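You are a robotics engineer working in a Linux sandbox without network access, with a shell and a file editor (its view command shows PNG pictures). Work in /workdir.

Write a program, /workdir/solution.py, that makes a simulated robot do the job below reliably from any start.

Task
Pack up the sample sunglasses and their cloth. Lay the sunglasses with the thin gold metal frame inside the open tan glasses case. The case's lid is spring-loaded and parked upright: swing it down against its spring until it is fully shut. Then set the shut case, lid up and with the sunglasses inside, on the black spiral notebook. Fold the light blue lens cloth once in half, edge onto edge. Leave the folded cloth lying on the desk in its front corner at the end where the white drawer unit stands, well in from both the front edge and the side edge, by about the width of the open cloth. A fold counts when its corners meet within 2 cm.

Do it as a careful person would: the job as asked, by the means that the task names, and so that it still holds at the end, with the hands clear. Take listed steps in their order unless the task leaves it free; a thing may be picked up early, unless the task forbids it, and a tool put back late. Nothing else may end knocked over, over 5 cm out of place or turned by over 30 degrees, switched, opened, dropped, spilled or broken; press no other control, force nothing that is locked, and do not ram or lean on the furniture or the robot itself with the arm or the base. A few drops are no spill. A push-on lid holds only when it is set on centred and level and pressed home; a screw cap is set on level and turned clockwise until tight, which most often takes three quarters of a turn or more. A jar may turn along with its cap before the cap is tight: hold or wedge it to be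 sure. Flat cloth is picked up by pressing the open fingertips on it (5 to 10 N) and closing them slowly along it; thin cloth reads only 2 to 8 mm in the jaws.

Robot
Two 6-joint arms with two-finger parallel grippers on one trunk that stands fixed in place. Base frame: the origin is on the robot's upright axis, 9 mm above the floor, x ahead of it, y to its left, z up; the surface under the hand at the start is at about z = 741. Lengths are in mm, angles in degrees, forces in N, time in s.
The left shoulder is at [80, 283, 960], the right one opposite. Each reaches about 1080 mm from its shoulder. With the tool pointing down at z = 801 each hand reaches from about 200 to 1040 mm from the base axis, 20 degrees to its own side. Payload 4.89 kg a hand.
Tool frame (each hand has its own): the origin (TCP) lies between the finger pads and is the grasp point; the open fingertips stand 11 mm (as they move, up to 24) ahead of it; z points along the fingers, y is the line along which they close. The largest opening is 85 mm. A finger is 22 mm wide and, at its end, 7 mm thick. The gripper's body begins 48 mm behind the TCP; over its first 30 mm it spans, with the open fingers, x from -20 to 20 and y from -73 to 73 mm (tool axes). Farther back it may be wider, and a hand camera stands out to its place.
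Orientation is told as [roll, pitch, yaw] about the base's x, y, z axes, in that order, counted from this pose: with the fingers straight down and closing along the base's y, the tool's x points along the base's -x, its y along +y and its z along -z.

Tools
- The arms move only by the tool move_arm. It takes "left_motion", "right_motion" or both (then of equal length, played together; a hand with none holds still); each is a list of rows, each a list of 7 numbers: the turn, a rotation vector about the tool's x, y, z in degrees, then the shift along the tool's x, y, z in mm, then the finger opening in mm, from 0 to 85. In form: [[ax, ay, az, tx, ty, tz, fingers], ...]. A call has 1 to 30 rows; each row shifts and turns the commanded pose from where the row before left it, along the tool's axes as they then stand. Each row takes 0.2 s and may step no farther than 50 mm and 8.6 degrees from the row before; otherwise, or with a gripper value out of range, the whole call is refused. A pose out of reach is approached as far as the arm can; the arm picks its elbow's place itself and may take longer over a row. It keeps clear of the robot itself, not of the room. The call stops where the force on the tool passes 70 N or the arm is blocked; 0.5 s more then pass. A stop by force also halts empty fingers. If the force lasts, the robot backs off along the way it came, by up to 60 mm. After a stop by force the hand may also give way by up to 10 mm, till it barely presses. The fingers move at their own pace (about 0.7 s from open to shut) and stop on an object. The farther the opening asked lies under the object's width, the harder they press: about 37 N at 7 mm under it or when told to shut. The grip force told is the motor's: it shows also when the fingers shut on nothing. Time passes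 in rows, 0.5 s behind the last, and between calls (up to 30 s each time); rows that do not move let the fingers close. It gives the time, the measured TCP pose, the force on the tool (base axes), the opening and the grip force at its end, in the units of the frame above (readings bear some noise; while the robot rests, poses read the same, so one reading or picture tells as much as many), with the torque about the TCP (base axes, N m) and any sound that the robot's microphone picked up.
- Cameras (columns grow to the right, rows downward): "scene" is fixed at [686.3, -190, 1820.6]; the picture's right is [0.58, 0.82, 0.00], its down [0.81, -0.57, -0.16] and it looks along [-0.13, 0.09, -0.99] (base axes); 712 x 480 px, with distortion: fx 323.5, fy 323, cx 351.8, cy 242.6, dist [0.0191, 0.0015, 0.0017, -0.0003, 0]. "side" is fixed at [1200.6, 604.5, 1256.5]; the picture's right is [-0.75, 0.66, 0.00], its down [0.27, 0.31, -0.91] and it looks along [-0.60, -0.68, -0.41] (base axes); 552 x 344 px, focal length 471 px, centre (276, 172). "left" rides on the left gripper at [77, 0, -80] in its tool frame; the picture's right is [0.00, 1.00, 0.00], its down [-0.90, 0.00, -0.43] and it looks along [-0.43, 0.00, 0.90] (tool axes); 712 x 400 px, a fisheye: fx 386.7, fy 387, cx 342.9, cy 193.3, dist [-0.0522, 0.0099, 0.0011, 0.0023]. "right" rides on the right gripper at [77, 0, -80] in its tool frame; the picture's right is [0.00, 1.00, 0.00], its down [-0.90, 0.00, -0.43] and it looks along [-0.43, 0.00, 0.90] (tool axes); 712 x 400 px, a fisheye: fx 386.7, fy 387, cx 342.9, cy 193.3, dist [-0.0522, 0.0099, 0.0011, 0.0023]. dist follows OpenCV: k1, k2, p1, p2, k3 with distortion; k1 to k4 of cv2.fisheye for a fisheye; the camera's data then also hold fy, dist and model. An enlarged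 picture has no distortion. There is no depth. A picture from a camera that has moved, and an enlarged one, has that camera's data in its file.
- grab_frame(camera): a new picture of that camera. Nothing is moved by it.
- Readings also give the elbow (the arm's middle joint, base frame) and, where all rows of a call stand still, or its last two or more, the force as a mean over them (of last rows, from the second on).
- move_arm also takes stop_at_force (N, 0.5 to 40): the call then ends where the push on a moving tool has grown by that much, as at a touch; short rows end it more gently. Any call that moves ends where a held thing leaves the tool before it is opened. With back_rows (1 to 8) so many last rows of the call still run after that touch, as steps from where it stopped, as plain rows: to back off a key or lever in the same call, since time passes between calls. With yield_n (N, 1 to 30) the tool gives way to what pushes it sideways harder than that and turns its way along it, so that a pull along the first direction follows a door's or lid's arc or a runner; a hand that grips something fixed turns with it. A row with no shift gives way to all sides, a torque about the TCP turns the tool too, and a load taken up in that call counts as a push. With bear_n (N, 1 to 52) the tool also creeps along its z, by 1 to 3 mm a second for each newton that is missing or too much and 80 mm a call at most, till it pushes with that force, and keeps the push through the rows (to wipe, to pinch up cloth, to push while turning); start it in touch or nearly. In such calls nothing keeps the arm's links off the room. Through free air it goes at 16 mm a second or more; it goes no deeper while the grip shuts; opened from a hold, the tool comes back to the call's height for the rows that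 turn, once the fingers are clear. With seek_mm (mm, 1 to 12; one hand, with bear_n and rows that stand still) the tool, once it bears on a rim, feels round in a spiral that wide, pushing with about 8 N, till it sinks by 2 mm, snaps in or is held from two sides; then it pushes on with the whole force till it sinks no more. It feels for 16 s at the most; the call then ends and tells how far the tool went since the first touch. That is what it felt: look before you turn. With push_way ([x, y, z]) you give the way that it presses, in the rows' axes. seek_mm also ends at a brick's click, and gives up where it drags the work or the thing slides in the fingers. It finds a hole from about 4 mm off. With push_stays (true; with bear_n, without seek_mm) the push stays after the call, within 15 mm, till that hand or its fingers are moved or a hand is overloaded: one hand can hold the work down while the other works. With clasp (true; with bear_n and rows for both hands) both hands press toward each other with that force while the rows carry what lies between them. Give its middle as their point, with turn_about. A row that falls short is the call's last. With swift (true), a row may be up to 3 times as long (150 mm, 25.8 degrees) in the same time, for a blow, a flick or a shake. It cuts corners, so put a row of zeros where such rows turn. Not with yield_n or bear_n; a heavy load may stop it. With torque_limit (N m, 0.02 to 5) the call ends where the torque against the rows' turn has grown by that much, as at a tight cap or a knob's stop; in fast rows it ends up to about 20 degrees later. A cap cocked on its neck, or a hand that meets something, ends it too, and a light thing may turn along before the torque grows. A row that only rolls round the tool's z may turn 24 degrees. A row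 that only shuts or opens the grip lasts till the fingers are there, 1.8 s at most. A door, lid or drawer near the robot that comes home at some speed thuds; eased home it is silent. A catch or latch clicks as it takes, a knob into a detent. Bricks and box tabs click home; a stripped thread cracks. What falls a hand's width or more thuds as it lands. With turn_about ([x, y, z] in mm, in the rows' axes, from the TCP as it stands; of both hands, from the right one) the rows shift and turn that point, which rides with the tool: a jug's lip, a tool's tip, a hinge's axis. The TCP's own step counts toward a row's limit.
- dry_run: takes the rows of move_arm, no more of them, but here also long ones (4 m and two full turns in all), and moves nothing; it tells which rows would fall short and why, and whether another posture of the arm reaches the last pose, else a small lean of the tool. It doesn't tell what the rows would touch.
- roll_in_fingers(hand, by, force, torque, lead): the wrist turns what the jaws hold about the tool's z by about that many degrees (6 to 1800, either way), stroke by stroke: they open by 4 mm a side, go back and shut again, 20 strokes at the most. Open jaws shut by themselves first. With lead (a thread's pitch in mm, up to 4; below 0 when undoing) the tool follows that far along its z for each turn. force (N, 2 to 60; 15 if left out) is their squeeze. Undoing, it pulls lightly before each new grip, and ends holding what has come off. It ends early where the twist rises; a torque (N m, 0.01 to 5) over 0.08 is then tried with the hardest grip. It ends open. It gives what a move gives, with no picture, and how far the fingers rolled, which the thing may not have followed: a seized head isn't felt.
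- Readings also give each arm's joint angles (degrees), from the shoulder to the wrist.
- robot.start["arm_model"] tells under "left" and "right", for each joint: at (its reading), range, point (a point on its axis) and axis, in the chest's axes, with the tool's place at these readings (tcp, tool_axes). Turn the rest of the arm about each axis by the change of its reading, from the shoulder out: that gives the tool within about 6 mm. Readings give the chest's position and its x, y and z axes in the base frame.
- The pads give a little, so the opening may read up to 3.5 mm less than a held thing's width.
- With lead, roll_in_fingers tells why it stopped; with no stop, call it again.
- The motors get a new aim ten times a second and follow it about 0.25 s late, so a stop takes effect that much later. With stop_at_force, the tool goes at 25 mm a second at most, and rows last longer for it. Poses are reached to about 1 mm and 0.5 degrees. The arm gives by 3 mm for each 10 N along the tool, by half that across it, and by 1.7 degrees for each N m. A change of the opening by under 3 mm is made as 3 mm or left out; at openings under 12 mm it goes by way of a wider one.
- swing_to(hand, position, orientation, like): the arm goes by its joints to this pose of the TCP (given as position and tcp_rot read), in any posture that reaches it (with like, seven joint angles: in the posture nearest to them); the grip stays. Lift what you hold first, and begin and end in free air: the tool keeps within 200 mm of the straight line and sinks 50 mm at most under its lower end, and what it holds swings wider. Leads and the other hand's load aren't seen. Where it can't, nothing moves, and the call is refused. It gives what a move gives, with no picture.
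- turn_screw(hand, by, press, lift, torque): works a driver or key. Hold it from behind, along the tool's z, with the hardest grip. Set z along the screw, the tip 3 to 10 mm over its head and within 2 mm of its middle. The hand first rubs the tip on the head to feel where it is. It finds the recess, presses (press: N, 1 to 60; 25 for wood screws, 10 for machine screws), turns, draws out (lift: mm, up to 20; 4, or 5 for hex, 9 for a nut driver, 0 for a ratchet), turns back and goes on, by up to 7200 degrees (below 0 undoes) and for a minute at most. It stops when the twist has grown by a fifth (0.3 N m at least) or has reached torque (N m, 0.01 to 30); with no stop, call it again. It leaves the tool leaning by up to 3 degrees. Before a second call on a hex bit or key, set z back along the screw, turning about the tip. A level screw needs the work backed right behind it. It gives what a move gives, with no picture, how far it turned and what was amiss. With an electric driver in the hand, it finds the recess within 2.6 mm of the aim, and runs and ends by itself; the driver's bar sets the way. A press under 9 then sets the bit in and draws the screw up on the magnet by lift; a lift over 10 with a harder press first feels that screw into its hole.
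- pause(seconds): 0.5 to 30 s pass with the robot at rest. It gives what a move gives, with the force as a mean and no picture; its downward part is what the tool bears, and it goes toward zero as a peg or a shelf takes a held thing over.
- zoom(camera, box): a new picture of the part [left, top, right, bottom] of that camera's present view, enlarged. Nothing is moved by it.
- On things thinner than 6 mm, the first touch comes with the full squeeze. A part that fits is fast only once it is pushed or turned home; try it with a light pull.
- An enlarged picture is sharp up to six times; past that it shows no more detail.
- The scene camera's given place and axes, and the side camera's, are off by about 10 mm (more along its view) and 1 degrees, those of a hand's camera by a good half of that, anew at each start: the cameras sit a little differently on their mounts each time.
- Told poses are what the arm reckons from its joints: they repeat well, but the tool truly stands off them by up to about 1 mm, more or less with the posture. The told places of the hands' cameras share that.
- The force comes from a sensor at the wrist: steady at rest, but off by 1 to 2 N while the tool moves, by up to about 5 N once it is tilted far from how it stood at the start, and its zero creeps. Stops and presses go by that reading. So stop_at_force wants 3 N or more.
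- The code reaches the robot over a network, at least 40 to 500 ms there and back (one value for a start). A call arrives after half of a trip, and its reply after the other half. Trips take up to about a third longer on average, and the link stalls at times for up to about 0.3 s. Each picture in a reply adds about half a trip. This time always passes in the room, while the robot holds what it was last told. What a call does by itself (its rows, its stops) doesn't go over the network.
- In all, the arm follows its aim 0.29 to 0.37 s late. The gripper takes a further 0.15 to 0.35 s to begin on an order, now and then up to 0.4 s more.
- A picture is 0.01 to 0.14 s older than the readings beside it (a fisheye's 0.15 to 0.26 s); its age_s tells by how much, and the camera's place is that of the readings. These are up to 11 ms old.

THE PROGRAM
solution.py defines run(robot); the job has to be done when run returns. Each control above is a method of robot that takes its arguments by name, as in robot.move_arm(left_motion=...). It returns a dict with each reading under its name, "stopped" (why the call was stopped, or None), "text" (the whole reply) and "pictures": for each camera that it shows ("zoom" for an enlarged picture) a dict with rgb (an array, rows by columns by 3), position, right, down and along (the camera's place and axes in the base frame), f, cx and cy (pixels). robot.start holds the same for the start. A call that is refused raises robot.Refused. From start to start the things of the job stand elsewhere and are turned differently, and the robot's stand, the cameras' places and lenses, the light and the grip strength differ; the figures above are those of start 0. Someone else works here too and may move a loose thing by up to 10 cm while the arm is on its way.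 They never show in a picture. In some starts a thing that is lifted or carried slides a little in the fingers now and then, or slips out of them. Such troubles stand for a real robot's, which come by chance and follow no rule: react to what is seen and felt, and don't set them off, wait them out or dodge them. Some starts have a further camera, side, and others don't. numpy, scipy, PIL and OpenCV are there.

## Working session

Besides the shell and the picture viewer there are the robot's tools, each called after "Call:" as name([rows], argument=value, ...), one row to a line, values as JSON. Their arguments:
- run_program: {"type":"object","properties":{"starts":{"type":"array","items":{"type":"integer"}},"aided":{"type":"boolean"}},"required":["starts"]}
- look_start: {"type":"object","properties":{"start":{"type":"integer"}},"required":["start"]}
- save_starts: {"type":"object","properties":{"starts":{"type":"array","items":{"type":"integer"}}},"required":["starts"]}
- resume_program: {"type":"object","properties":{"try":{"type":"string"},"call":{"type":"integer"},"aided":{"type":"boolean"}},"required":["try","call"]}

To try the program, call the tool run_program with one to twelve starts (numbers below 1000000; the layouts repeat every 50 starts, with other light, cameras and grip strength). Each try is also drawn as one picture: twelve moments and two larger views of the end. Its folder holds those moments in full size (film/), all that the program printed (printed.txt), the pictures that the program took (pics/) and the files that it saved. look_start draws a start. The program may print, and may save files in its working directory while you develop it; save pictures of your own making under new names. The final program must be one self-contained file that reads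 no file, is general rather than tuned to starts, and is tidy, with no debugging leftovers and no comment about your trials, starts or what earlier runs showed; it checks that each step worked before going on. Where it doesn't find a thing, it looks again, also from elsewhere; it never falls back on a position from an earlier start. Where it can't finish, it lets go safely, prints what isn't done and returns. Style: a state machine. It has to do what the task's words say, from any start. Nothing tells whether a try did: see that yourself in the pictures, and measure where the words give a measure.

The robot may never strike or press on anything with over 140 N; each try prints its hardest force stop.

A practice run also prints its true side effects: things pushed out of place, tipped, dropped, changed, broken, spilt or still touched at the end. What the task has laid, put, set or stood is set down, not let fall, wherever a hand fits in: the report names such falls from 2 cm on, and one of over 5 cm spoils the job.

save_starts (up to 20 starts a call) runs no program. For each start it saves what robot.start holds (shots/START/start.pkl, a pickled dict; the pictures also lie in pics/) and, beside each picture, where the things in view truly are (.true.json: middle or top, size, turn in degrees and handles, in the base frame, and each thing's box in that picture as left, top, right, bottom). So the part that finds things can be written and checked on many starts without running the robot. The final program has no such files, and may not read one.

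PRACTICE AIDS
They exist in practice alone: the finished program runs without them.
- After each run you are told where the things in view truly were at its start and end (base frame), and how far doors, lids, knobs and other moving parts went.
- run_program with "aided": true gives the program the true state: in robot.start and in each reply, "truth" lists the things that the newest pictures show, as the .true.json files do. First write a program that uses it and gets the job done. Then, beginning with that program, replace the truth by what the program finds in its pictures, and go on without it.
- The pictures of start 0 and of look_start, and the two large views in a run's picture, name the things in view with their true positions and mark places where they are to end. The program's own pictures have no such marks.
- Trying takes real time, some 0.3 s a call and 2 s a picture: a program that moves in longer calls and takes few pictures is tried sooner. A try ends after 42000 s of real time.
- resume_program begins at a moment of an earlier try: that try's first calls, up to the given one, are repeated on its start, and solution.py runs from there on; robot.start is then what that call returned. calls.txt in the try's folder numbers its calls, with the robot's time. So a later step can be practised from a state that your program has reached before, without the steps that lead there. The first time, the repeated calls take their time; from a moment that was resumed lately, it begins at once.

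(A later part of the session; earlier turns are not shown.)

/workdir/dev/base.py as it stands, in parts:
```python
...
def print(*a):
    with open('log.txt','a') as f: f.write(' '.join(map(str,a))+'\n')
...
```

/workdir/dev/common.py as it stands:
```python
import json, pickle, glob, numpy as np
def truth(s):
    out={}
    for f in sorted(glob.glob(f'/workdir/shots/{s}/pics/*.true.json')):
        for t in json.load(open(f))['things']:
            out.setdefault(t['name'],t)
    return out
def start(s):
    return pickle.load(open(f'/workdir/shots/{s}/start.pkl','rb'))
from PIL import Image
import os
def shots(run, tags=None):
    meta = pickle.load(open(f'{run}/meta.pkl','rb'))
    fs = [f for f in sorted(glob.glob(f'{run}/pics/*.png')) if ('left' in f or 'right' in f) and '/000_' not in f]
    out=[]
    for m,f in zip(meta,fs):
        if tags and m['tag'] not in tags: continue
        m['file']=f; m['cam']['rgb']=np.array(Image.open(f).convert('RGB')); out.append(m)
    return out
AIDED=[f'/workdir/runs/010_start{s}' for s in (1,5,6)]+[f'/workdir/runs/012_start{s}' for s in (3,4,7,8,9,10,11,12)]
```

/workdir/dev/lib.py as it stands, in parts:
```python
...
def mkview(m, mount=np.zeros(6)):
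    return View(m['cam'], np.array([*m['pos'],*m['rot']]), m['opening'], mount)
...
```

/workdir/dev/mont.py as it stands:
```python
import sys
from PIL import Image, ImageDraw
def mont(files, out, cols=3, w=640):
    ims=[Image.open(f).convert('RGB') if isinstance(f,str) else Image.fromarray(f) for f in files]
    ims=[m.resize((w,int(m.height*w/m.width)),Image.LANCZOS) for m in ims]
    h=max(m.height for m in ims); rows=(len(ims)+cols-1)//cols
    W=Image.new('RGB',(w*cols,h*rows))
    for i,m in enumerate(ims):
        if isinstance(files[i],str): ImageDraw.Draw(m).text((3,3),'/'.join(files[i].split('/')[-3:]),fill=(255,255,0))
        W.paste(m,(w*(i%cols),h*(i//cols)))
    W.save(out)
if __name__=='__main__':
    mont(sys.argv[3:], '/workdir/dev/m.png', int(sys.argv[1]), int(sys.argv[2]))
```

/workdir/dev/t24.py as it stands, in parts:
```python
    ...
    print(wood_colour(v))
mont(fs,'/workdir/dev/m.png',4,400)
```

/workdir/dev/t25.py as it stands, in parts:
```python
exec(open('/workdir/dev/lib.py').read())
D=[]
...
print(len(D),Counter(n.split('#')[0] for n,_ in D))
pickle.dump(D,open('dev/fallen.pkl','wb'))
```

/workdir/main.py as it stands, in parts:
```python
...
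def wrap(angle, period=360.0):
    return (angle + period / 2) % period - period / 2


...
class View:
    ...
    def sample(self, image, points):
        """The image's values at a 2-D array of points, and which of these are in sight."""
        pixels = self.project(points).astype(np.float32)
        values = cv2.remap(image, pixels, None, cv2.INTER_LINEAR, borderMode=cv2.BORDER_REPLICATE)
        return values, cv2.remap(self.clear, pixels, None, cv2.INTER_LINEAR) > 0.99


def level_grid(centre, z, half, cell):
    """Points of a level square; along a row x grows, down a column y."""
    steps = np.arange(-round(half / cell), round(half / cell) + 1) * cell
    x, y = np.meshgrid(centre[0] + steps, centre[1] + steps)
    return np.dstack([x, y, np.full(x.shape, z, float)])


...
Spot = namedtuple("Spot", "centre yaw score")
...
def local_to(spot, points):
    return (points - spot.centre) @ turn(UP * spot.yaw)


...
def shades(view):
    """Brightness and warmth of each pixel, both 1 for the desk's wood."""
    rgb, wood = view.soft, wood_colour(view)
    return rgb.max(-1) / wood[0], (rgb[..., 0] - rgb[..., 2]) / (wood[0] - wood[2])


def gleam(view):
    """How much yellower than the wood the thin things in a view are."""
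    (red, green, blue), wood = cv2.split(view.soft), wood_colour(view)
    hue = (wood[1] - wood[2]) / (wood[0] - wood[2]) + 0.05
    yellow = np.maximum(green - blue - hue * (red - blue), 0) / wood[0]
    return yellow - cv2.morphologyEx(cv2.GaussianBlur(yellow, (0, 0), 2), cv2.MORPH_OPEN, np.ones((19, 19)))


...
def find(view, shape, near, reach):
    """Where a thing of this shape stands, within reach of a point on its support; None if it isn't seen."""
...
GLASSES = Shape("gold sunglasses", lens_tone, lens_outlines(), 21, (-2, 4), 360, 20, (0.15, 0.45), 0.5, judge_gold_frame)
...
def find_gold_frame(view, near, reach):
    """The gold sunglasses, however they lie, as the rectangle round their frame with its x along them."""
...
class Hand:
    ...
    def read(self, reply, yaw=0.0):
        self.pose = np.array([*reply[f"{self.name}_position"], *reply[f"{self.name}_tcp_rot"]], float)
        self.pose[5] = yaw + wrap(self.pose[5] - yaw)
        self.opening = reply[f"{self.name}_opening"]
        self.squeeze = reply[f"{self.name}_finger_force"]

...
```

```bash
cd /workdir && cat src/60_cloth.py.txt; cat dev/build.sh dev/hooks.py dev/gdrops.py dev/lib.py
```

```text
    # States: the cloth

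    def find_corner(self):
        """Finds the desk's corner, and from it the place for the folded cloth."""
        for place in LOOKOUTS["right"]:
            view = self.view_of(self.right, self.on_desk(place) - [30, 60, 0], 500)
            corner = find_desk_corner(view, self.desk)
            if corner:
                self.cloth_place = placed(np.array([CLOTH_INSET, CLOTH_INSET, 0]), corner)
                self.cloth = find_cloth(view, self.cloth_place, 250)
                return self.check_cloth
        raise Stuck("no picture shows the desk's corner")

    def check_cloth(self):
        """Looks at the cloth from above: is it in its place, and does its one edge lie on the other?"""
        self.cloth, view = self.locate(self.right, "lens cloth", self.cloth, find_cloth)
        if apart(self.cloth.centre, self.cloth_place) > 55:
            return self.slide_cloth
        if self.cloth.size[0] > CLOTH_SIZE - 20:
            return self.pinch_cloth
        if self.cloth.size[0] < CLOTH_SIZE / 2 - 8 or len(self.cloth.points) < 0.78 * self.cloth.size.prod():
            raise Stuck("the cloth is rumpled")
        self.fold_gap = fold_gap(view, self.cloth)
        if abs(self.fold_gap) < 17:
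            return self.check_corners
        if self.fold_pulls == 2:
            raise Stuck(f"the cloth's corners stay {abs(self.fold_gap):.0f} mm apart")
        return self.even_out_fold

    def press_on_cloth(self, x, y):
        """Sets the open fingertips on the cloth, either side of a point of it."""
        touch = pose_with(placed(np.array([x, y, 0]), self.cloth), (0, 0, self.cloth.yaw), UP * tip_ahead(85))
        self.travel(self.right, shifted(touch, UP * 50))
        self.right.feel(shifted(touch, -UP * 10))

    def slide_cloth(self):
        hand = self.right
        self.press_on_cloth(0, 0)
        if lowest_tip(hand.pose, 85) < self.desk + 8:
            hand.move(hand.pose, hand.pose, shifted(hand.pose, self.cloth_place - self.cloth.centre), step=5, bear_n=5)
        return self.check_cloth

    def pinch_cloth(self):
        """Pinches up the middle of the open cloth's near edge."""
        hand, cloth = self.right, self.cloth
        inset = PINCH_DEPTH + min(2 * self.missed_pinches, 6) - PINCH_OPENING / 2
        self.travel(hand, over_cloth(cloth, inset - cloth.size[0] / 2, 45), PINCH_OPENING)
        if not self.edge_curled:
            seen = track(hand.look(), CLOTH_OUTLINE, outward(CLOTH_OUTLINE), Spot(cloth.centre, cloth.yaw, 1))
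            if seen is None:
                return self.check_cloth
            self.cloth = cloth = cloth._replace(centre=seen.centre, yaw=seen.yaw, size=(CLOTH_SIZE, CLOTH_SIZE))
        x = cloth.size[0] / 2 - CLOTH_SIZE + inset
        hand.move(over_cloth(cloth, x, 12), step=12)
        hand.feel(over_cloth(cloth, x, -10))
        hand.grip(PINCH_OPENING, PINCH_OPENING, 21, 17, 13, 0, 0, bear_n=7)
        hand.move(over_cloth(cloth, x, 6), step=6)
        if hand.opening < CLOTH_THICKNESS:
            self.missed_pinches += 1
            return self.release_cloth
        return self.fold_cloth

    def fold_cloth(self):
        """Draws the pinched cloth out flat and lays the pinched edge on the far one."""
        hand, cloth = self.right, self.cloth
        start = min(local_to(cloth, self.cloth_place)[0] - 0.67 * CLOTH_SIZE, local_to(cloth, hand.pose[:3])[0])
        if hand.move(over_cloth(cloth, start, 6), step=6):
            hand.move(*folding_arc(cloth, start, FOLD_SPAN - 10 * self.edge_curled))
        self.edge_curled = True
        return self.release_cloth

    def even_out_fold(self):
        """Takes the upper layer's edge, just clear of the lower layer, and moves it by what the fold is off."""
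        hand, cloth = self.right, self.cloth
        x = cloth.size[0] / 2 - max(self.fold_gap, 0) - PINCH_DEPTH
        self.travel(hand, over_cloth(cloth, x, 25), PINCH_OPENING)
        hand.feel(over_cloth(cloth, x, -10))
        hand.move(shifted(hand.pose, UP))
        hand.grip(17, 0)
        hand.move(over_cloth(cloth, x, 8), step=6)
        if hand.opening > CLOTH_THICKNESS:
            hand.move(*folding_arc(cloth, x, self.fold_gap + 5)[7:], step=8)
        self.fold_pulls += 1
        self.release_cloth()
        return self.press_crease

    def press_crease(self):
        self.cloth, _ = self.locate(self.right, "lens cloth", self.cloth, find_cloth)
        self.press_on_cloth(12 - self.cloth.size[0] / 2, 0)
        return self.check_cloth

    def release_cloth(self):
        self.right.grip(14)
        self.right.move(backed(self.right.pose, 40), step=8)
        return self.check_cloth

    def check_corners(self):
        """Looks across the folded cloth at a slant, and presses down a corner that stands up."""
        view = self.view_of(self.right, self.cloth.centre, 300, self.cloth.yaw, 50)
        seen = find_cloth(view, self.cloth.centre, 60)
        if seen is None:
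            return self.check_cloth
        x, y, _ = local_to(self.cloth, seen.points).T
        edge = self.cloth.size[0] / 2
        for side in (-1, 1):
            if ((x > edge + 10) & (side * y > 55)).any():
                self.press_on_cloth(edge, 20 * side)
                return self.check_cloth
        self.done.add("cloth")
        self.park(self.right)
        return self.check_shut_case

    def let_go(self):
        """Sets down whatever a hand still holds and takes both hands clear."""
        for hand in (self.left, self.right):
            if hand.holds((CLOTH_THICKNESS, CASE_WIDTH[1])):
                hand.feel(at_height(hand.pose, self.desk), force=4, step=4)
                hand.grip(min(85, hand.opening + 12))
            hand.move(at_height(hand.pose, max(hand.pose[2], self.desk + 200)), step=15)


def run(robot):
    job = Job(robot)
    try:
        job.run()
    except (Stuck, robot.Refused) as reason:
        undone = "; ".join(words for step, words in STEPS.items() if step not in job.done)
        print(f"Stopped because {reason}. Not done: {undone or 'the last check'}.")
        job.let_go()
cd /workdir
python3 - <<'PY'
import glob
fs=sorted(glob.glob('src/*'))
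s=''
for f in fs:
    t=open(f).read()
    s+= t if (not s or f.endswith('.txt')) else ('\n' if s.rstrip().endswith('"""') and len(s)<3000 else '\n\n')+t
open('main.py','w').write(s)
PY
cat main.py "$@" > solution.py; python3 -m py_compile solution.py


# ---- dev hooks ----
import pickle, json, functools, time, builtins
np.set_printoptions(precision=1, suppress=True, linewidth=250)
_T = {}; _meta = []; _prev = {}; _state = ['start']; _clock=[0]
def _log(*a):
    with open('log.txt', 'a') as f: f.write(' '.join(map(str, a)) + '\n')
class _Spy:
    def __init__(s, r): s.r = r; s.start = r.start; s.Refused = r.Refused; s.note(r.start)
    def note(s, rep):
        _clock[0] = rep.get('clock', _clock[0])
        for t in rep.get('truth') or []: _T[t['name']] = t
        snd = [v for k, v in rep.items() if 'sound' in k or 'hear' in k]
        if snd: _log('      SOUND', snd, 'click' in rep['text'])
        for n, t in _T.items():
            if n in ('gold sunglasses', 'tan glasses case', 'notebook', 'lens cloth', 'eraser', 'caliper', 'tan case lid'):
                c = np.array(t['centre'])
                if n in _prev and np.abs(c - _prev[n]).max() > 2: _log('      MOVED', n, _prev[n], c, t.get('yaw'), t.get('tilt'), t.get('now', ''))
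                if n not in _prev or np.abs(c - _prev[n]).max() > 2: _prev[n] = c
        return rep
    def __getattr__(s, k):
        def call(**kw):
            rep = getattr(s.r, k)(**kw)
            if k == 'move_arm':
                h = 'left' if 'left_motion' in kw else 'right'
                _log(f"  {rep['clock']:.1f}", h[0], rep[h+'_position'], rep[h+'_tcp_rot'], 'F', rep[h+'_contact_force'], 'open', rep[h+'_opening'], rep[h+'_finger_force'], {a: b for a, b in kw.items() if 'motion' not in a} or '', (rep['stopped'] or '')[:70])
            if k == 'dry_run' and 'short' in rep['text']: _log('   dry', rep['text'][:150])
            return s.note(rep)
        return call
_look = Hand.look
def _look2(s):
    v = _look(s)
    _meta.append(dict(tag=_state[0], hand=s.name, pos=s.pose[:3], rot=s.pose[3:], opening=s.opening, mount=s.mount, desk=_job[0].desk, truth=json.loads(json.dumps(_T, default=lambda a: a.tolist())), cam={k: x for k, x in v.picture.items() if k != 'rgb'}))
    pickle.dump(_meta, open('meta.pkl', 'wb')); _log('   pic', len(_meta)-1)
    return v
Hand.look = _look2
_N = {'gold sunglasses': ('gold sunglasses', 0), 'open case': ('tan glasses case', 0), 'shut case': ('tan glasses case', 0), 'notebook': ('notebook', 90)}
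def _err(name, s):
    if s is None: return 'None'
    t = _T.get(_N.get(name, [0])[0]); e = ''
    if t:
        tr = Spot(np.array(t['centre']), t['yaw'] + _N[name][1], 0); e = 'err %s' % np.append(local_to(tr, s.centre)[:2], wrap(s.yaw - tr.yaw, 180))
    return '%s %.1f score %.2f %s' % (s.centre, s.yaw, s.score, e)
_find = find; _depth = [0]
def find(view, shape, near, reach):
    _depth[0] += 1; s = _find(view, shape, near, reach); _depth[0] -= 1; _log('   find', shape.name, _err(shape.name, s)); return s
_fit = fit_outline
def fit_outline(view, p, n, spot, c):
    s = _fit(view, p, n, spot, c)
    if not _depth[0]: _log('   fit', len(p), 'moved', local_to(spot, s.centre)[:2], '%.1f' % wrap(s.yaw - spot.yaw), 'score %.2f' % s.score)
    return s
_cal = calibrate
def calibrate(*a):
    r = _cal(*a); _log('   cal', r, 'true z', _T.get('notebook', {}).get('foot_top_z')); return r
_fc = find_cloth
def _cloth_truth():
    t = _T.get('lens cloth')
    if not t: return ''
    c = np.array(t['own_corners']); return 'TRUE gaps %s %s top %.0f' % (c[0]-c[3], c[1]-c[2], t['top_z']-c[:,2].min())
def find_cloth(*a):
    c = _fc(*a); _log('   cloth', c and (c.centre, round(c.yaw,1), c.size, round(len(c.points)/c.size.prod(),2)), _cloth_truth()); return c
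_fd = find_desk_corner
def find_desk_corner(*a):
    c = _fd(*a); t = _T.get('desk right corner'); _log('   corner', c, t and c and (local_to(c, np.array(t.get('centre', t.get('top')))), t['yaw']+90)); return c
_job = [None]
def _run(self):
    _job[0] = self
    state, visits = _first(self), Counter()
    while state:
        visits[state] += 1; _state[0] = state.__name__; _log('STATE', state.__name__, 'desk %.1f' % self.desk, self.lid, self.hold if state.__name__ == 'lay_glasses' else '')
        if visits[state] > self.VISITS: raise Stuck(f"no progress at '{state.__name__}'")
        try: state = state()
        except Stuck as e: _log('STUCK', e); raise
        state = _redirect(self, state)
    _log('END', _clock[0], dict(Counter({k.__name__: v for k, v in visits.items()})))
def _redirect(job, state): return state
Job.run = _run
_main = run
def run(robot): _main(_Spy(robot))
_lay = Job.lay_glasses
def _inhand(job, name, h):
    t = _T.get(name)
    if t: _log('      INHAND', name, into_tool(h.pose, np.array(t['centre'])), '%.0f' % wrap(t['yaw'] - h.pose[5], 180), t.get('tilt'))
_holds = Hand.holds
def _holds2(s, w):
    r = _holds(s, w)
    _inhand(_job[0], 'gold sunglasses' if w is GLASSES_WIDTH else 'tan glasses case', s)
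    return r
Hand.holds = _holds2

def _first(job): return job.survey
_fg = find_gold_frame
def find_gold_frame(*a):
    f = _fg(*a); t = _T.get('gold sunglasses')
    _log('   frame', f and (_err('gold sunglasses', Spot(f.centre, f.yaw, 0)), f.size, _job[0].case and np.abs(local_to(_job[0].case, f.points)[:, :2]).max(0)), t and (t.get('tilt'), t['foot_top_z'])); return f
_fgap = fold_gap
def fold_gap(*a):
    g = _fgap(*a); _log('   TRUE? est gap %.0f' % g); return g

def _tg(job):
    t=_T['gold sunglasses']; c=_T['tan glasses case']; cs=Spot(job.on_desk(c['centre']),c['yaw'],0)
    return '%s yaw %.0f tilt %s z %s arms %s %s casetilt %s'%(local_to(cs,np.array(t['centre'])),wrap(t['yaw']-c['yaw']),t['tilt'],np.array(t['foot_top_z'])-job.desk,_T.get('gold sunglasses outer arm',{}).get('now'),_T.get('gold sunglasses inner arm',{}).get('now'),c.get('tilt'))
_n=[0]
def _redirect(job,state):
    if state==job.take_case: return None
    if state==job.lay_glasses and _n[0]<2: return _drop(job)
    if _n[0] and _state[0]=='check_open_case': _log('RESULT ->',state.__name__,_tg(job))
    return state
def _drop(job):
    _n[0]+=1; h=job.left
    r=np.random.default_rng(int(abs(h.mount[0])*1e4)+_n[0])
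    way=job.carrying_way(h.pose,laying_pose(job.grasp,job.glasses,job.hold,job.case),job.grasp)
    f=r.uniform(0.25,1); h.move(*way[:max(1,int(f*len(way)))]); h.grip(h.opening+3.2)
    _log('RESULT drop %.2f'%f,_tg(job))
    return job.free_left_hand
import sys, glob, time
sys.path.insert(0,'/workdir/dev')
from common import *
from mont import mont
exec(compile(open('/workdir/main.py').read(), '/workdir/main.py', 'exec'))
np.set_printoptions(precision=2, suppress=True, linewidth=200)
def mkview(m, mount=np.zeros(6)):
    return View(m['cam'], np.array([*m['pos'],*m['rot']]), m['opening'], mount)
def startviews(S=range(40), hands=('left','right')):
    for s in S:
        st=start(s); T=truth(s)
        for h in hands:
            v=View(st['pictures'][h], np.array([*st[h+'_position'],*st[h+'_tcp_rot']]), 85, np.zeros(6))
            yield f'{s}{h[0]}', v, T, T['notebook']['foot_top_z'][0]
def runviews(tags=None, runs=AIDED, hands=('left','right')):
    cal=pickle.load(open('/workdir/dev/cal.pkl','rb'))
    for run in runs:
        for m in shots(run,tags):
            if m['hand'] not in hands: continue
            mount,z=cal[run,m['hand']]
            yield run.split('start')[-1]+m['hand'][0]+'_'+m['tag'], mkview(m,mount), m['truth'], z
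def metaviews(runs, tags=None, hands=('left','right')):
    for run in runs:
        for i,m in enumerate(shots(run)):
            if m['hand'] in hands and (not tags or m['tag'] in tags):
                yield run.split('/')[-1].replace('_start','s')+'#%d'%i+m['hand'][0]+'_'+m['tag'], mkview(m,m['mount']), m['truth'], m['desk']
```

```bash
cd /workdir && ls runs | tail -12; for s in 429 433 418; do echo == $s; grep -E "RESULT|STATE|STUCK|frame|find gold" runs/044_start$s/log.txt | cut -c1-200 | head -50; done
```

```text
043_start316
043_start323
044_start401
044_start408
044_start417
044_start418
044_start426
044_start429
044_start430
044_start431
044_start433
044_start435
== 429
STATE survey desk 750.0 None 
   find gold sunglasses [299.3 285.  744.3] 96.2 score 0.77 err [-0.3 -2.3 -0.8]
STATE check_open_case desk 744.3 None 
STATE take_glasses desk 744.3 100 
   find gold sunglasses [298.  284.6 744.3] 96.7 score 0.94 err [-0.5 -0.9 -0.3]
   find gold sunglasses [297.6 284.4 744.3] 96.7 score 0.91 err [-0.7 -0.5 -0.3]
   find gold sunglasses [296.7 284.7 744.3] 96.9 score 0.93 err [-0.3  0.3 -0.1]
RESULT drop 0.64 [ 51.5 -54.3  20.2] yaw -159 tilt 13 z [ 1.2 38.2] arms 1.3 -0.0 casetilt 0
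STATE free_left_hand desk 745.8 100 
STATE check_open_case desk 745.8 100 
   frame ('[410.3 304.  745.8] 74.2 score 0.00 err [ 0.3 -1.2 -1.8]', array([142.9,  43.2]), array([122.2,  93.6])) (13, [747.0, 784.0])
RESULT -> take_glasses [ 51.5 -54.3  20.2] yaw -159 tilt 13 z [ 1.2 38.2] arms 1.3 -0.0 casetilt 0
STATE take_glasses desk 745.8 100 
   find gold sunglasses [409.6 302.9 745.8] 75.7 score 0.90 err [-0.9 -0.8 -0.3]
   find gold sunglasses [410.2 304.6 745.8] 76.8 score 0.87 err [ 0.9 -1.   0.8]
   find gold sunglasses [410.6 305.2 745.8] 77.4 score 0.94 err [ 1.6 -1.3  1.4]
STATE free_left_hand desk 745.8 100 
STATE check_open_case desk 745.8 100 
   frame ('[420.1 298.1 745.8] 79.5 score 0.00 err [ 0.5 -2.1 -1.5]', array([142.4,  43.2]), array([122.2,  92.9])) (12, [747.0, 784.0])
RESULT -> take_glasses [ 52.1 -50.5  20.2] yaw -155 tilt 12 z [ 1.2 38.2] arms 1.3 -0.0 casetilt 0
STATE take_glasses desk 745.8 100 
   find gold sunglasses [419.1 297.4 745.8] 80.8 score 0.94 err [-0.4 -1.2 -0.2]
   find gold sunglasses [418.9 298.5 745.8] 81.3 score 0.91 err [ 0.6 -0.8  0.3]
   find gold sunglasses [419.2 299.2 745.8] 81.8 score 0.88 err [ 1.4 -1.   0.8]
STATE free_left_hand desk 745.8 100 
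STATE check_open_case desk 745.8 100 
   frame ('[411.8 308.4 745.8] 55.3 score 0.00 err [5.3 0.2 0.3]', array([135.4,  41.7]), array([110.3,  80.7])) (6, [752.0, 785.0])
RESULT -> take_glasses [ 47.9 -55.1  22.2] yaw -174 tilt 6 z [ 6.2 39.2] arms 5.9 2.2 casetilt 0
STATE take_glasses desk 745.8 100 
   find gold sunglasses [409.8 303.6 745.8] 54.5 score 0.89 err [ 0.2 -0.9 -0.5]
   find gold sunglasses [412.  305.3 745.8] 55.6 score 0.83 err [ 2.8 -1.7  0.6]
   find gold sunglasses [413.8 306.4 745.8] 57.0 score 0.86 err [ 4.7 -2.5  2. ]
STATE free_left_hand desk 745.8 100 
STATE check_open_case desk 745.8 100 
   frame ('[430.9 289.6 745.8] 67.9 score 0.00 err [ 1.2 -1.6 -0.1]', array([141.9,  42.6]), array([118.8,  82.2])) (18, [751.0, 782.0])
RESULT -> take_glasses [ 48.6 -49.9  21.2] yaw -166 tilt 18 z [ 5.2 36.2] arms 1.2 -0.0 casetilt 0
STATE take_glasses desk 745.8 100 
   find gold sunglasses [430.1 288.2 745.8] 68.0 score 0.94 err [-0.4 -1.4 -0. ]
   find gold sunglasses [429.  288.8 745.8] 68.1 score 0.93 err [-0.2 -0.1  0.1]
   find gold sunglasses [433.9 290.7 745.8] 70.3 score 0.85 err [ 3.4 -3.9  2.3]
STATE free_left_hand desk 745.8 100 
STATE check_open_case desk 745.8 100 
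   frame ('[435.8 287.8 745.8] 58.6 score 0.00 err [ 1.6 -1.1 -0.4]', array([142.8,  42.5]), array([117.7,  72.8])) (18, [752.0, 782.0])
RESULT -> take_glasses [ 46.9 -47.3  21.2] yaw -174 tilt 18 z [ 6.2 36.2] arms 1.3 -0.0 casetilt 0
STATE take_glasses desk 745.8 100 
   find gold sunglasses [435.  286.5 745.8] 59.1 score 0.93 err [ 0.1 -1.1  0.1]
   find gold sunglasses [439.7 287.8 745.8] 60.0 score 0.76 err [ 3.7 -4.4  1. ]
   find gold sunglasses [438.7 288.4 745.8] 62.1 score 0.86 err [ 3.6 -3.3  3.1]
STATE free_left_hand desk 745.8 100 
STATE check_open_case desk 745.8 100 
== 433
STATE survey desk 750.0 None 
   find gold sunglasses [306.5 159.5 755.2] -79.7 score 0.80 err [-0.6 -0.4  0.3]
STATE check_open_case desk 755.2 None 
STATE take_glasses desk 755.2 100 
   find gold sunglasses [305.6 159.  755.2] -79.6 score 0.93 err [-0.2 -1.4  0.4]
   find gold sunglasses [305.8 160.1 755.2] -79.5 score 0.91 err [-1.3 -1.   0.5]
   find gold sunglasses [306.5 159.8 755.2] -79.3 score 0.96 err [-0.8 -0.3  0.7]
RESULT drop 0.72 [ 72.  -18.3  25.9] yaw 122 tilt 34 z [-0.1 51.9] arms 2.2 -0.0 casetilt 0
STATE free_left_hand desk 755.1 100 
STATE check_open_case desk 755.1 100 
   frame ('[396.  300.6 755.1] 26.8 score 0.00 err [-1.2 18.   7.8]', array([128. ,  19.6]), array([103.4,  80. ])) (34, [755.0, 807.0])
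RESULT -> take_glasses [ 72.  -18.3  25.9] yaw 122 tilt 34 z [-0.1 51.9] arms 2.2 -0.0 casetilt 0
STATE take_glasses desk 755.1 100 
   find gold sunglasses None
   frame ('[400.7 301.5 755.1] 22.6 score 0.00 err [ 3.6 17.3  3.6]', array([132.7,  19.7]), array([96. , 80.2])) (34, [755.0, 807.0])
STATE free_left_hand desk 755.1 100 
STATE check_open_case desk 755.1 100 
   frame ('[390.  309.5 755.1] 30.0 score 0.00 err [-1.9 16.1  3. ]', array([144.4,  23.7]), array([112.4,  87.4])) (35, [754.0, 806.0])
RESULT -> take_glasses [ 70.9 -21.4  24.9] yaw 132 tilt 35 z [-1.1 50.9] arms 1.5 0.0 casetilt 0
STATE take_glasses desk 755.1 100 
   find gold sunglasses None
   frame ('[392.8 312.7 755.1] 31.6 score 0.00 err [ 2.1 17.7  4.6]', array([133.8,  20.5]), array([104.3,  81.2])) (35, [754.0, 806.0])
STATE free_left_hand desk 755.1 100 
STATE check_open_case desk 755.1 100 
   frame None (51, [753.0, 794.0])
RESULT -> take_glasses [ 70.9 -36.9  18.9] yaw 134 tilt 51 z [-2.1 38.9] arms 1.3 -0.0 casetilt 0
STATE take_glasses desk 755.1 100 
   find gold sunglasses None
   frame None (51, [753.0, 794.0])
   find gold sunglasses None
   frame None (51, [753.0, 794.0])
   find gold sunglasses [381.9 314.1 755.1] 25.7 score 0.76 err [-0.9 -1.7  0.7]
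   find gold sunglasses None
   frame None (51, [753.0, 794.0])
   find gold sunglasses None
   frame ('[383.4 325.2 755.1] 20.6 score 0.00 err [ 5.2  7.7 -4.4]', array([130.9,  36.2]), array([113.9,  80.2])) (51, [753.0, 794.0])
   find gold sunglasses None
   frame None (51, [753.0, 794.0])
   find gold sunglasses None
   frame None (51, [753.0, 794.0])
   find gold sunglasses None
   frame None (51, [753.0, 794.0])
   find gold sunglasses None
   frame None (51, [753.0, 794.0])
STUCK no picture shows the gold sunglasses
== 418
STATE survey desk 750.0 None 
   find gold sunglasses [358.  364.4 752.8] -104.3 score 0.97 err [ 1.8 -0.5  0.7]
STATE check_open_case desk 752.8 None 
STATE take_glasses desk 752.8 100 
   find gold sunglasses [358.  365.1 752.8] -104.7 score 0.99 err [ 1.1 -0.7  0.3]
   find gold sunglasses [357.9 364.1 752.8] -104.7 score 0.94 err [ 2.2 -0.6  0.3]
   find gold sunglasses [357.7 363.2 752.8] -104.9 score 0.90 err [ 3.  -0.5  0.1]
RESULT drop 0.53 [ 23.4 -51.2  17.8] yaw -3 tilt 101 z [-2.2 36.8] arms 1.3 -0.0 casetilt 0
STATE free_left_hand desk 755.2 100 
STATE check_open_case desk 755.2 100 
   frame ('[451.9 237.6 755.2] 30.3 score 0.00 err [-1.6 -3.2  1.3]', array([135.9,  25.8]), array([88.2, 69.8])) (101, [753.0, 792.0])
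RESULT -> take_glasses [ 23.4 -51.2  17.8] yaw -3 tilt 101 z [-2.2 36.8] arms 1.3 -0.0 casetilt 0
STATE take_glasses desk 755.2 100 
   find gold sunglasses None
   frame ('[449.  242.2 755.2] 29.1 score 0.00 err [-1.4 -8.6  0.1]', array([134.8,  28.5]), array([88., 74.])) (101, [753.0, 792.0])
   find gold sunglasses None
   frame ('[449.8 240.6 755.2] 30.6 score 0.00 err [-1.3 -6.8  1.6]', array([135. ,  24.9]), array([88., 71.])) (101, [753.0, 792.0])
STATE free_left_hand desk 755.2 100 
STATE check_open_case desk 755.2 100 
   frame ('[454.8 240.8 755.2] 25.4 score 0.00 err [-3.4 -3.8  3.4]', array([132.2,  28.6]), array([81.2, 78.5])) (100, [753.0, 792.0])
RESULT -> take_glasses [ 21.  -53.2  17.8] yaw -10 tilt 100 z [-2.2 36.8] arms 2.6 -0.0 casetilt 0
STATE take_glasses desk 755.2 100 
   find gold sunglasses None
   frame ('[450.7 243.5 755.2] 24.8 score 0.00 err [-0.6 -7.8  2.8]', array([134.7,  26.5]), array([85.2, 77.3])) (100, [753.0, 792.0])
STATE free_left_hand desk 755.2 100 
STATE check_open_case desk 755.2 100 
   frame ('[455.1 242.7 755.2] 24.6 score 0.00 err [-5.7 -2.7  1.6]', array([128.6,  26.8]), array([80.9, 75.4])) (101, [753.0, 792.0])
RESULT -> take_glasses [ 24.1 -53.   17.8] yaw -8 tilt 101 z [-2.2 36.8] arms 1.3 -0.0 casetilt 0
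STATE take_glasses desk 755.2 100 
   find gold sunglasses None
   frame ('[449.4 245.  755.2] 24.5 score 0.00 err [-1.2 -7.   1.5]', array([134.8,  24.6]), array([88.2, 74.4])) (101, [753.0, 792.0])
STATE free_left_hand desk 755.2 100 
STATE check_open_case desk 755.2 100 
   frame None (101, [753.0, 792.0])
RESULT -> take_glasses [ 23.5 -56.1  17.8] yaw -11 tilt 101 z [-2.2 36.8] arms 1.3 -0.0 casetilt 0
STATE take_glasses desk 755.2 100 
   find gold sunglasses None
   frame ('[448.3 247.8 755.2] 22.4 score 0.00 err [-0.7 -6.9  2.4]', array([134.5,  25.6]), array([87.4, 79.5])) (101, [753.0, 792.0])
STATE free_left_hand desk 755.2 100 
STATE check_open_case desk 755.2 100 
   frame None (101, [753.0, 792.0])
RESULT -> take_glasses [ 24.1 -58.8  17.8] yaw -11 tilt 101 z [-2.2 36.8] arms 1.3 -0.0 casetilt 0
STATE take_glasses desk 755.2 100 
   find gold sunglasses None
   frame ('[446.7 249.8 755.2] 23.1 score 0.00 err [-1.1 -6.8  3.1]', array([134.9,  25.6]), array([88. , 82.1])) (101, [753.0, 792.0])
STATE free_left_hand desk 755.2 100 
STATE check_open_case desk 755.2 100 
   frame None (100, [753.0, 792.0])
RESULT -> take_glasses [ 23.3 -64.2  17.8] yaw -8 tilt 100 z [-2.2 36.8] arms 2.2 -0.0 casetilt 0
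STATE take_glasses desk 755.2 100 
```

```bash
cd /workdir && cat > dev/t_f.py <<'EOF'
exec(open('/workdir/dev/lib.py').read())
D=pickle.load(open('dev/fallen.pkl','rb'))
ims=[]
for name,m in D:
    v=mkview(m,m['mount']); t=m['truth']['gold sunglasses']
    c=np.array(t['centre']); near=np.array([c[0],c[1],m['desk']])
    s=find(v,GLASSES,near,100); f=find_gold_frame(v,near,100)
    tr=Spot(c,t['yaw'],0)
    e=lambda s: None if s is None else np.append(local_to(tr,s.centre)[:2],wrap(s.yaw-tr.yaw,180)).round(0)
    print(name,t['tilt'],e(s),e(f),f and f.size.round())
    if s is None and (f is None or np.abs(e(f)).max()>9):
        g=level_grid(near,near[2]+22,110,0.8); p,_=v.sample(v.rgb,g); p=p.astype(np.uint8).copy(); cv2.putText(p,name[:22],(3,14),0,0.45,(255,255,255),1); ims.append(p)
print(len(ims))
while len(ims)%4: ims.append(ims[0]*0)
cv2.imwrite('dev/m.png',np.vstack([np.hstack(ims[i:i+4]) for i in range(0,len(ims),4)])[...,::-1])
EOF
python3 dev/t_f.py
```

```text
015s34#13 54 None [-2. 14.  4.] [144.  29.]
020s16#13 1 None [-2.  1. -0.] [144.  41.]
020s17#13 1 [0. 1. 0.] [-2.  1.  1.] [143.  40.]
020s22#12 99 None [ 0. -3.  4.] [131.  35.]
022s22#1 99 None [-1. -7.  0.] [133.  31.]
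024s1#12 161 [ 3.  3. -2.] [2. 4. 2.] [137.  39.]
024s1#14 161 [ 1.  1. -1.] [1. 2. 1.] [140.  39.]
024s1#16 161 [ 1.  1. -1.] [1. 2. 1.] [138.  38.]
024s1#18 161 [ 2.  2. -2.] [1. 2. 0.] [140.  39.]
024s1#20 158 None [ 1.  5. -8.] [132.  53.]
024s1#22 158 None [ 3.  2. -9.] [135.  54.]
024s1#24 158 None [ 5.  0. -8.] [136.  52.]
024s1#26 158 None [  4.  -1. -14.] [133.  60.]
024s1#28 158 [ 3. -0.  2.] None None
024s29#16 7 [ 1. -0.  1.] [ 1. -1. -0.] [144.  42.]
024s29#24 7 [ 0.  0. -1.] [1. 1. 0.] [144.  42.]
024s39#12 110 [ 7. -7. -1.] [ -1.   0. -21.] [139.  68.]
026s1#1 161 [ 1.  2. -2.] [0. 2. 1.] [139.  37.]
027s29#4 7 [ 1. -1.  4.] [2. 0. 1.] [141.  43.]
027s29#12 7 [ 2. -1.  1.] [ 2. -0.  0.] [142.  42.]
027s29#19 7 [ 2. -0.  1.] [3. 1. 1.] [142.  43.]
040s209#8 1 [-1. -0.  0.] [-3.  3. -2.] [140.  38.]
043s316#12 15 [-0. -1. -0.] [-1. -0.  3.] [140.  40.]
044s401#12 101 None [-3. -4.  0.] [134.  24.]
044s401#15 101 None [-2. -7.  2.] [134.  21.]
044s408#12 1 [ 0. -0.  0.] [-0.  0.  0.] [139.  41.]
044s408#16 12 [-2. -1.  2.] [-7.  1. -0.] [140.  37.]
044s418#12 101 None [-1. -9.  0.] [135.  28.]
044s418#21 101 None [-1. -7.  3.] [135.  26.]
044s418#25 100 None [-1. -7.  2.] [136.  26.]
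044s429#12 13 [-1. -1. -0.] [-0. -2. -0.] [142.  42.]
044s429#16 12 [-0. -1. -0.] [ 0. -2. -1.] [143.  43.]
044s429#20 6 [ 0. -1. -0.] [ 1. -1. -0.] [144.  41.]
044s429#24 18 [-0. -1.  0.] [ 0. -2. -1.] [142.  43.]
044s429#32 19 [ 0. -1. -0.] [ 2. -1. -1.] [142.  43.]
044s429#36 21 [-1.  0. -0.] [ 0.  0. -1.] [143.  43.]
044s429#48 17 [-0. -1. -0.] [ 1. -2. -1.] [142.  43.]
044s429#56 17 [-0. -1. -0.] [ 0. -2. -0.] [142.  42.]
044s430#12 100 None [-2. -5.  2.] [135.  28.]
044s430#15 119 None [  2. -11.   0.] [140.  38.]
044s431#12 161 [-1.  2.  0.] [1. 2. 1.] [137.  36.]
044s433#12 34 None [ 3. 17.  4.] [135.  22.]
044s433#14 35 None [ 2. 18.  4.] [135.  22.]
044s433#16 51 None None None
044s435#12 14 [ 0. -1. -0.] [-0. -1.  0.] [139.  41.]
044s435#16 135 None [ 0. -4.  0.] [138.  40.]
6
```

View /workdir/dev/m.png

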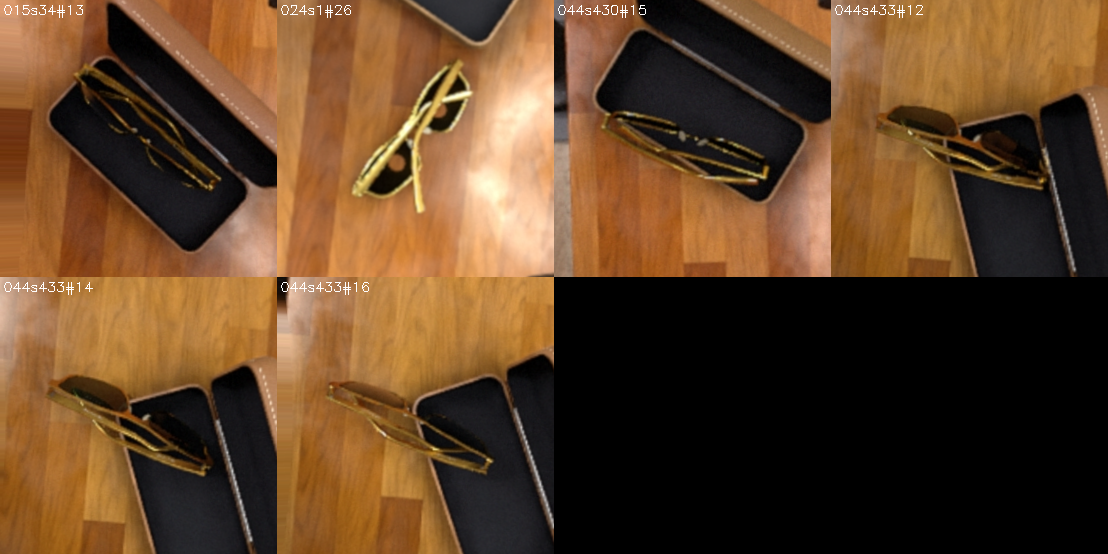

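```bash
cd /workdir && cat > dev/t_g.py <<'EOF'
exec(open('/workdir/dev/lib.py').read())
D=pickle.load(open('dev/fallen.pkl','rb'))
def dark(view):
    bright=shades(view)[0]
    around=cv2.morphologyEx(bright,cv2.MORPH_CLOSE,cv2.getStructuringElement(cv2.MORPH_ELLIPSE,(15,15)))
    return (around-bright)*(cv2.erode(around,np.ones((13,13)))>0.6)
ims=[]
for name,m in D:
    if name not in ('044s433#16','044s433#14','024s1#28','044s418#12','044s401#15','020s22#12'): continue
    v=mkview(m,m['mount']); t=m['truth']['gold sunglasses']
    c=np.array(t['centre']); near=np.array([c[0],c[1],m['desk']])
    g=level_grid(near,near[2]+22,110,1.0)
    p=v.sample(v.rgb,g)[0]; a=v.sample(gleam(v),g)[0]*255/0.08; b=v.sample(dark(v).astype(np.float32),g)[0]*255/0.4
    ims.append(np.vstack([p,np.dstack([a]*3),np.dstack([b]*3)]).clip(0,255).astype(np.uint8))
cv2.imwrite('dev/m.png',np.hstack(ims)[...,::-1])
EOF
python3 dev/t_g.py
```

```text
(no output)
```

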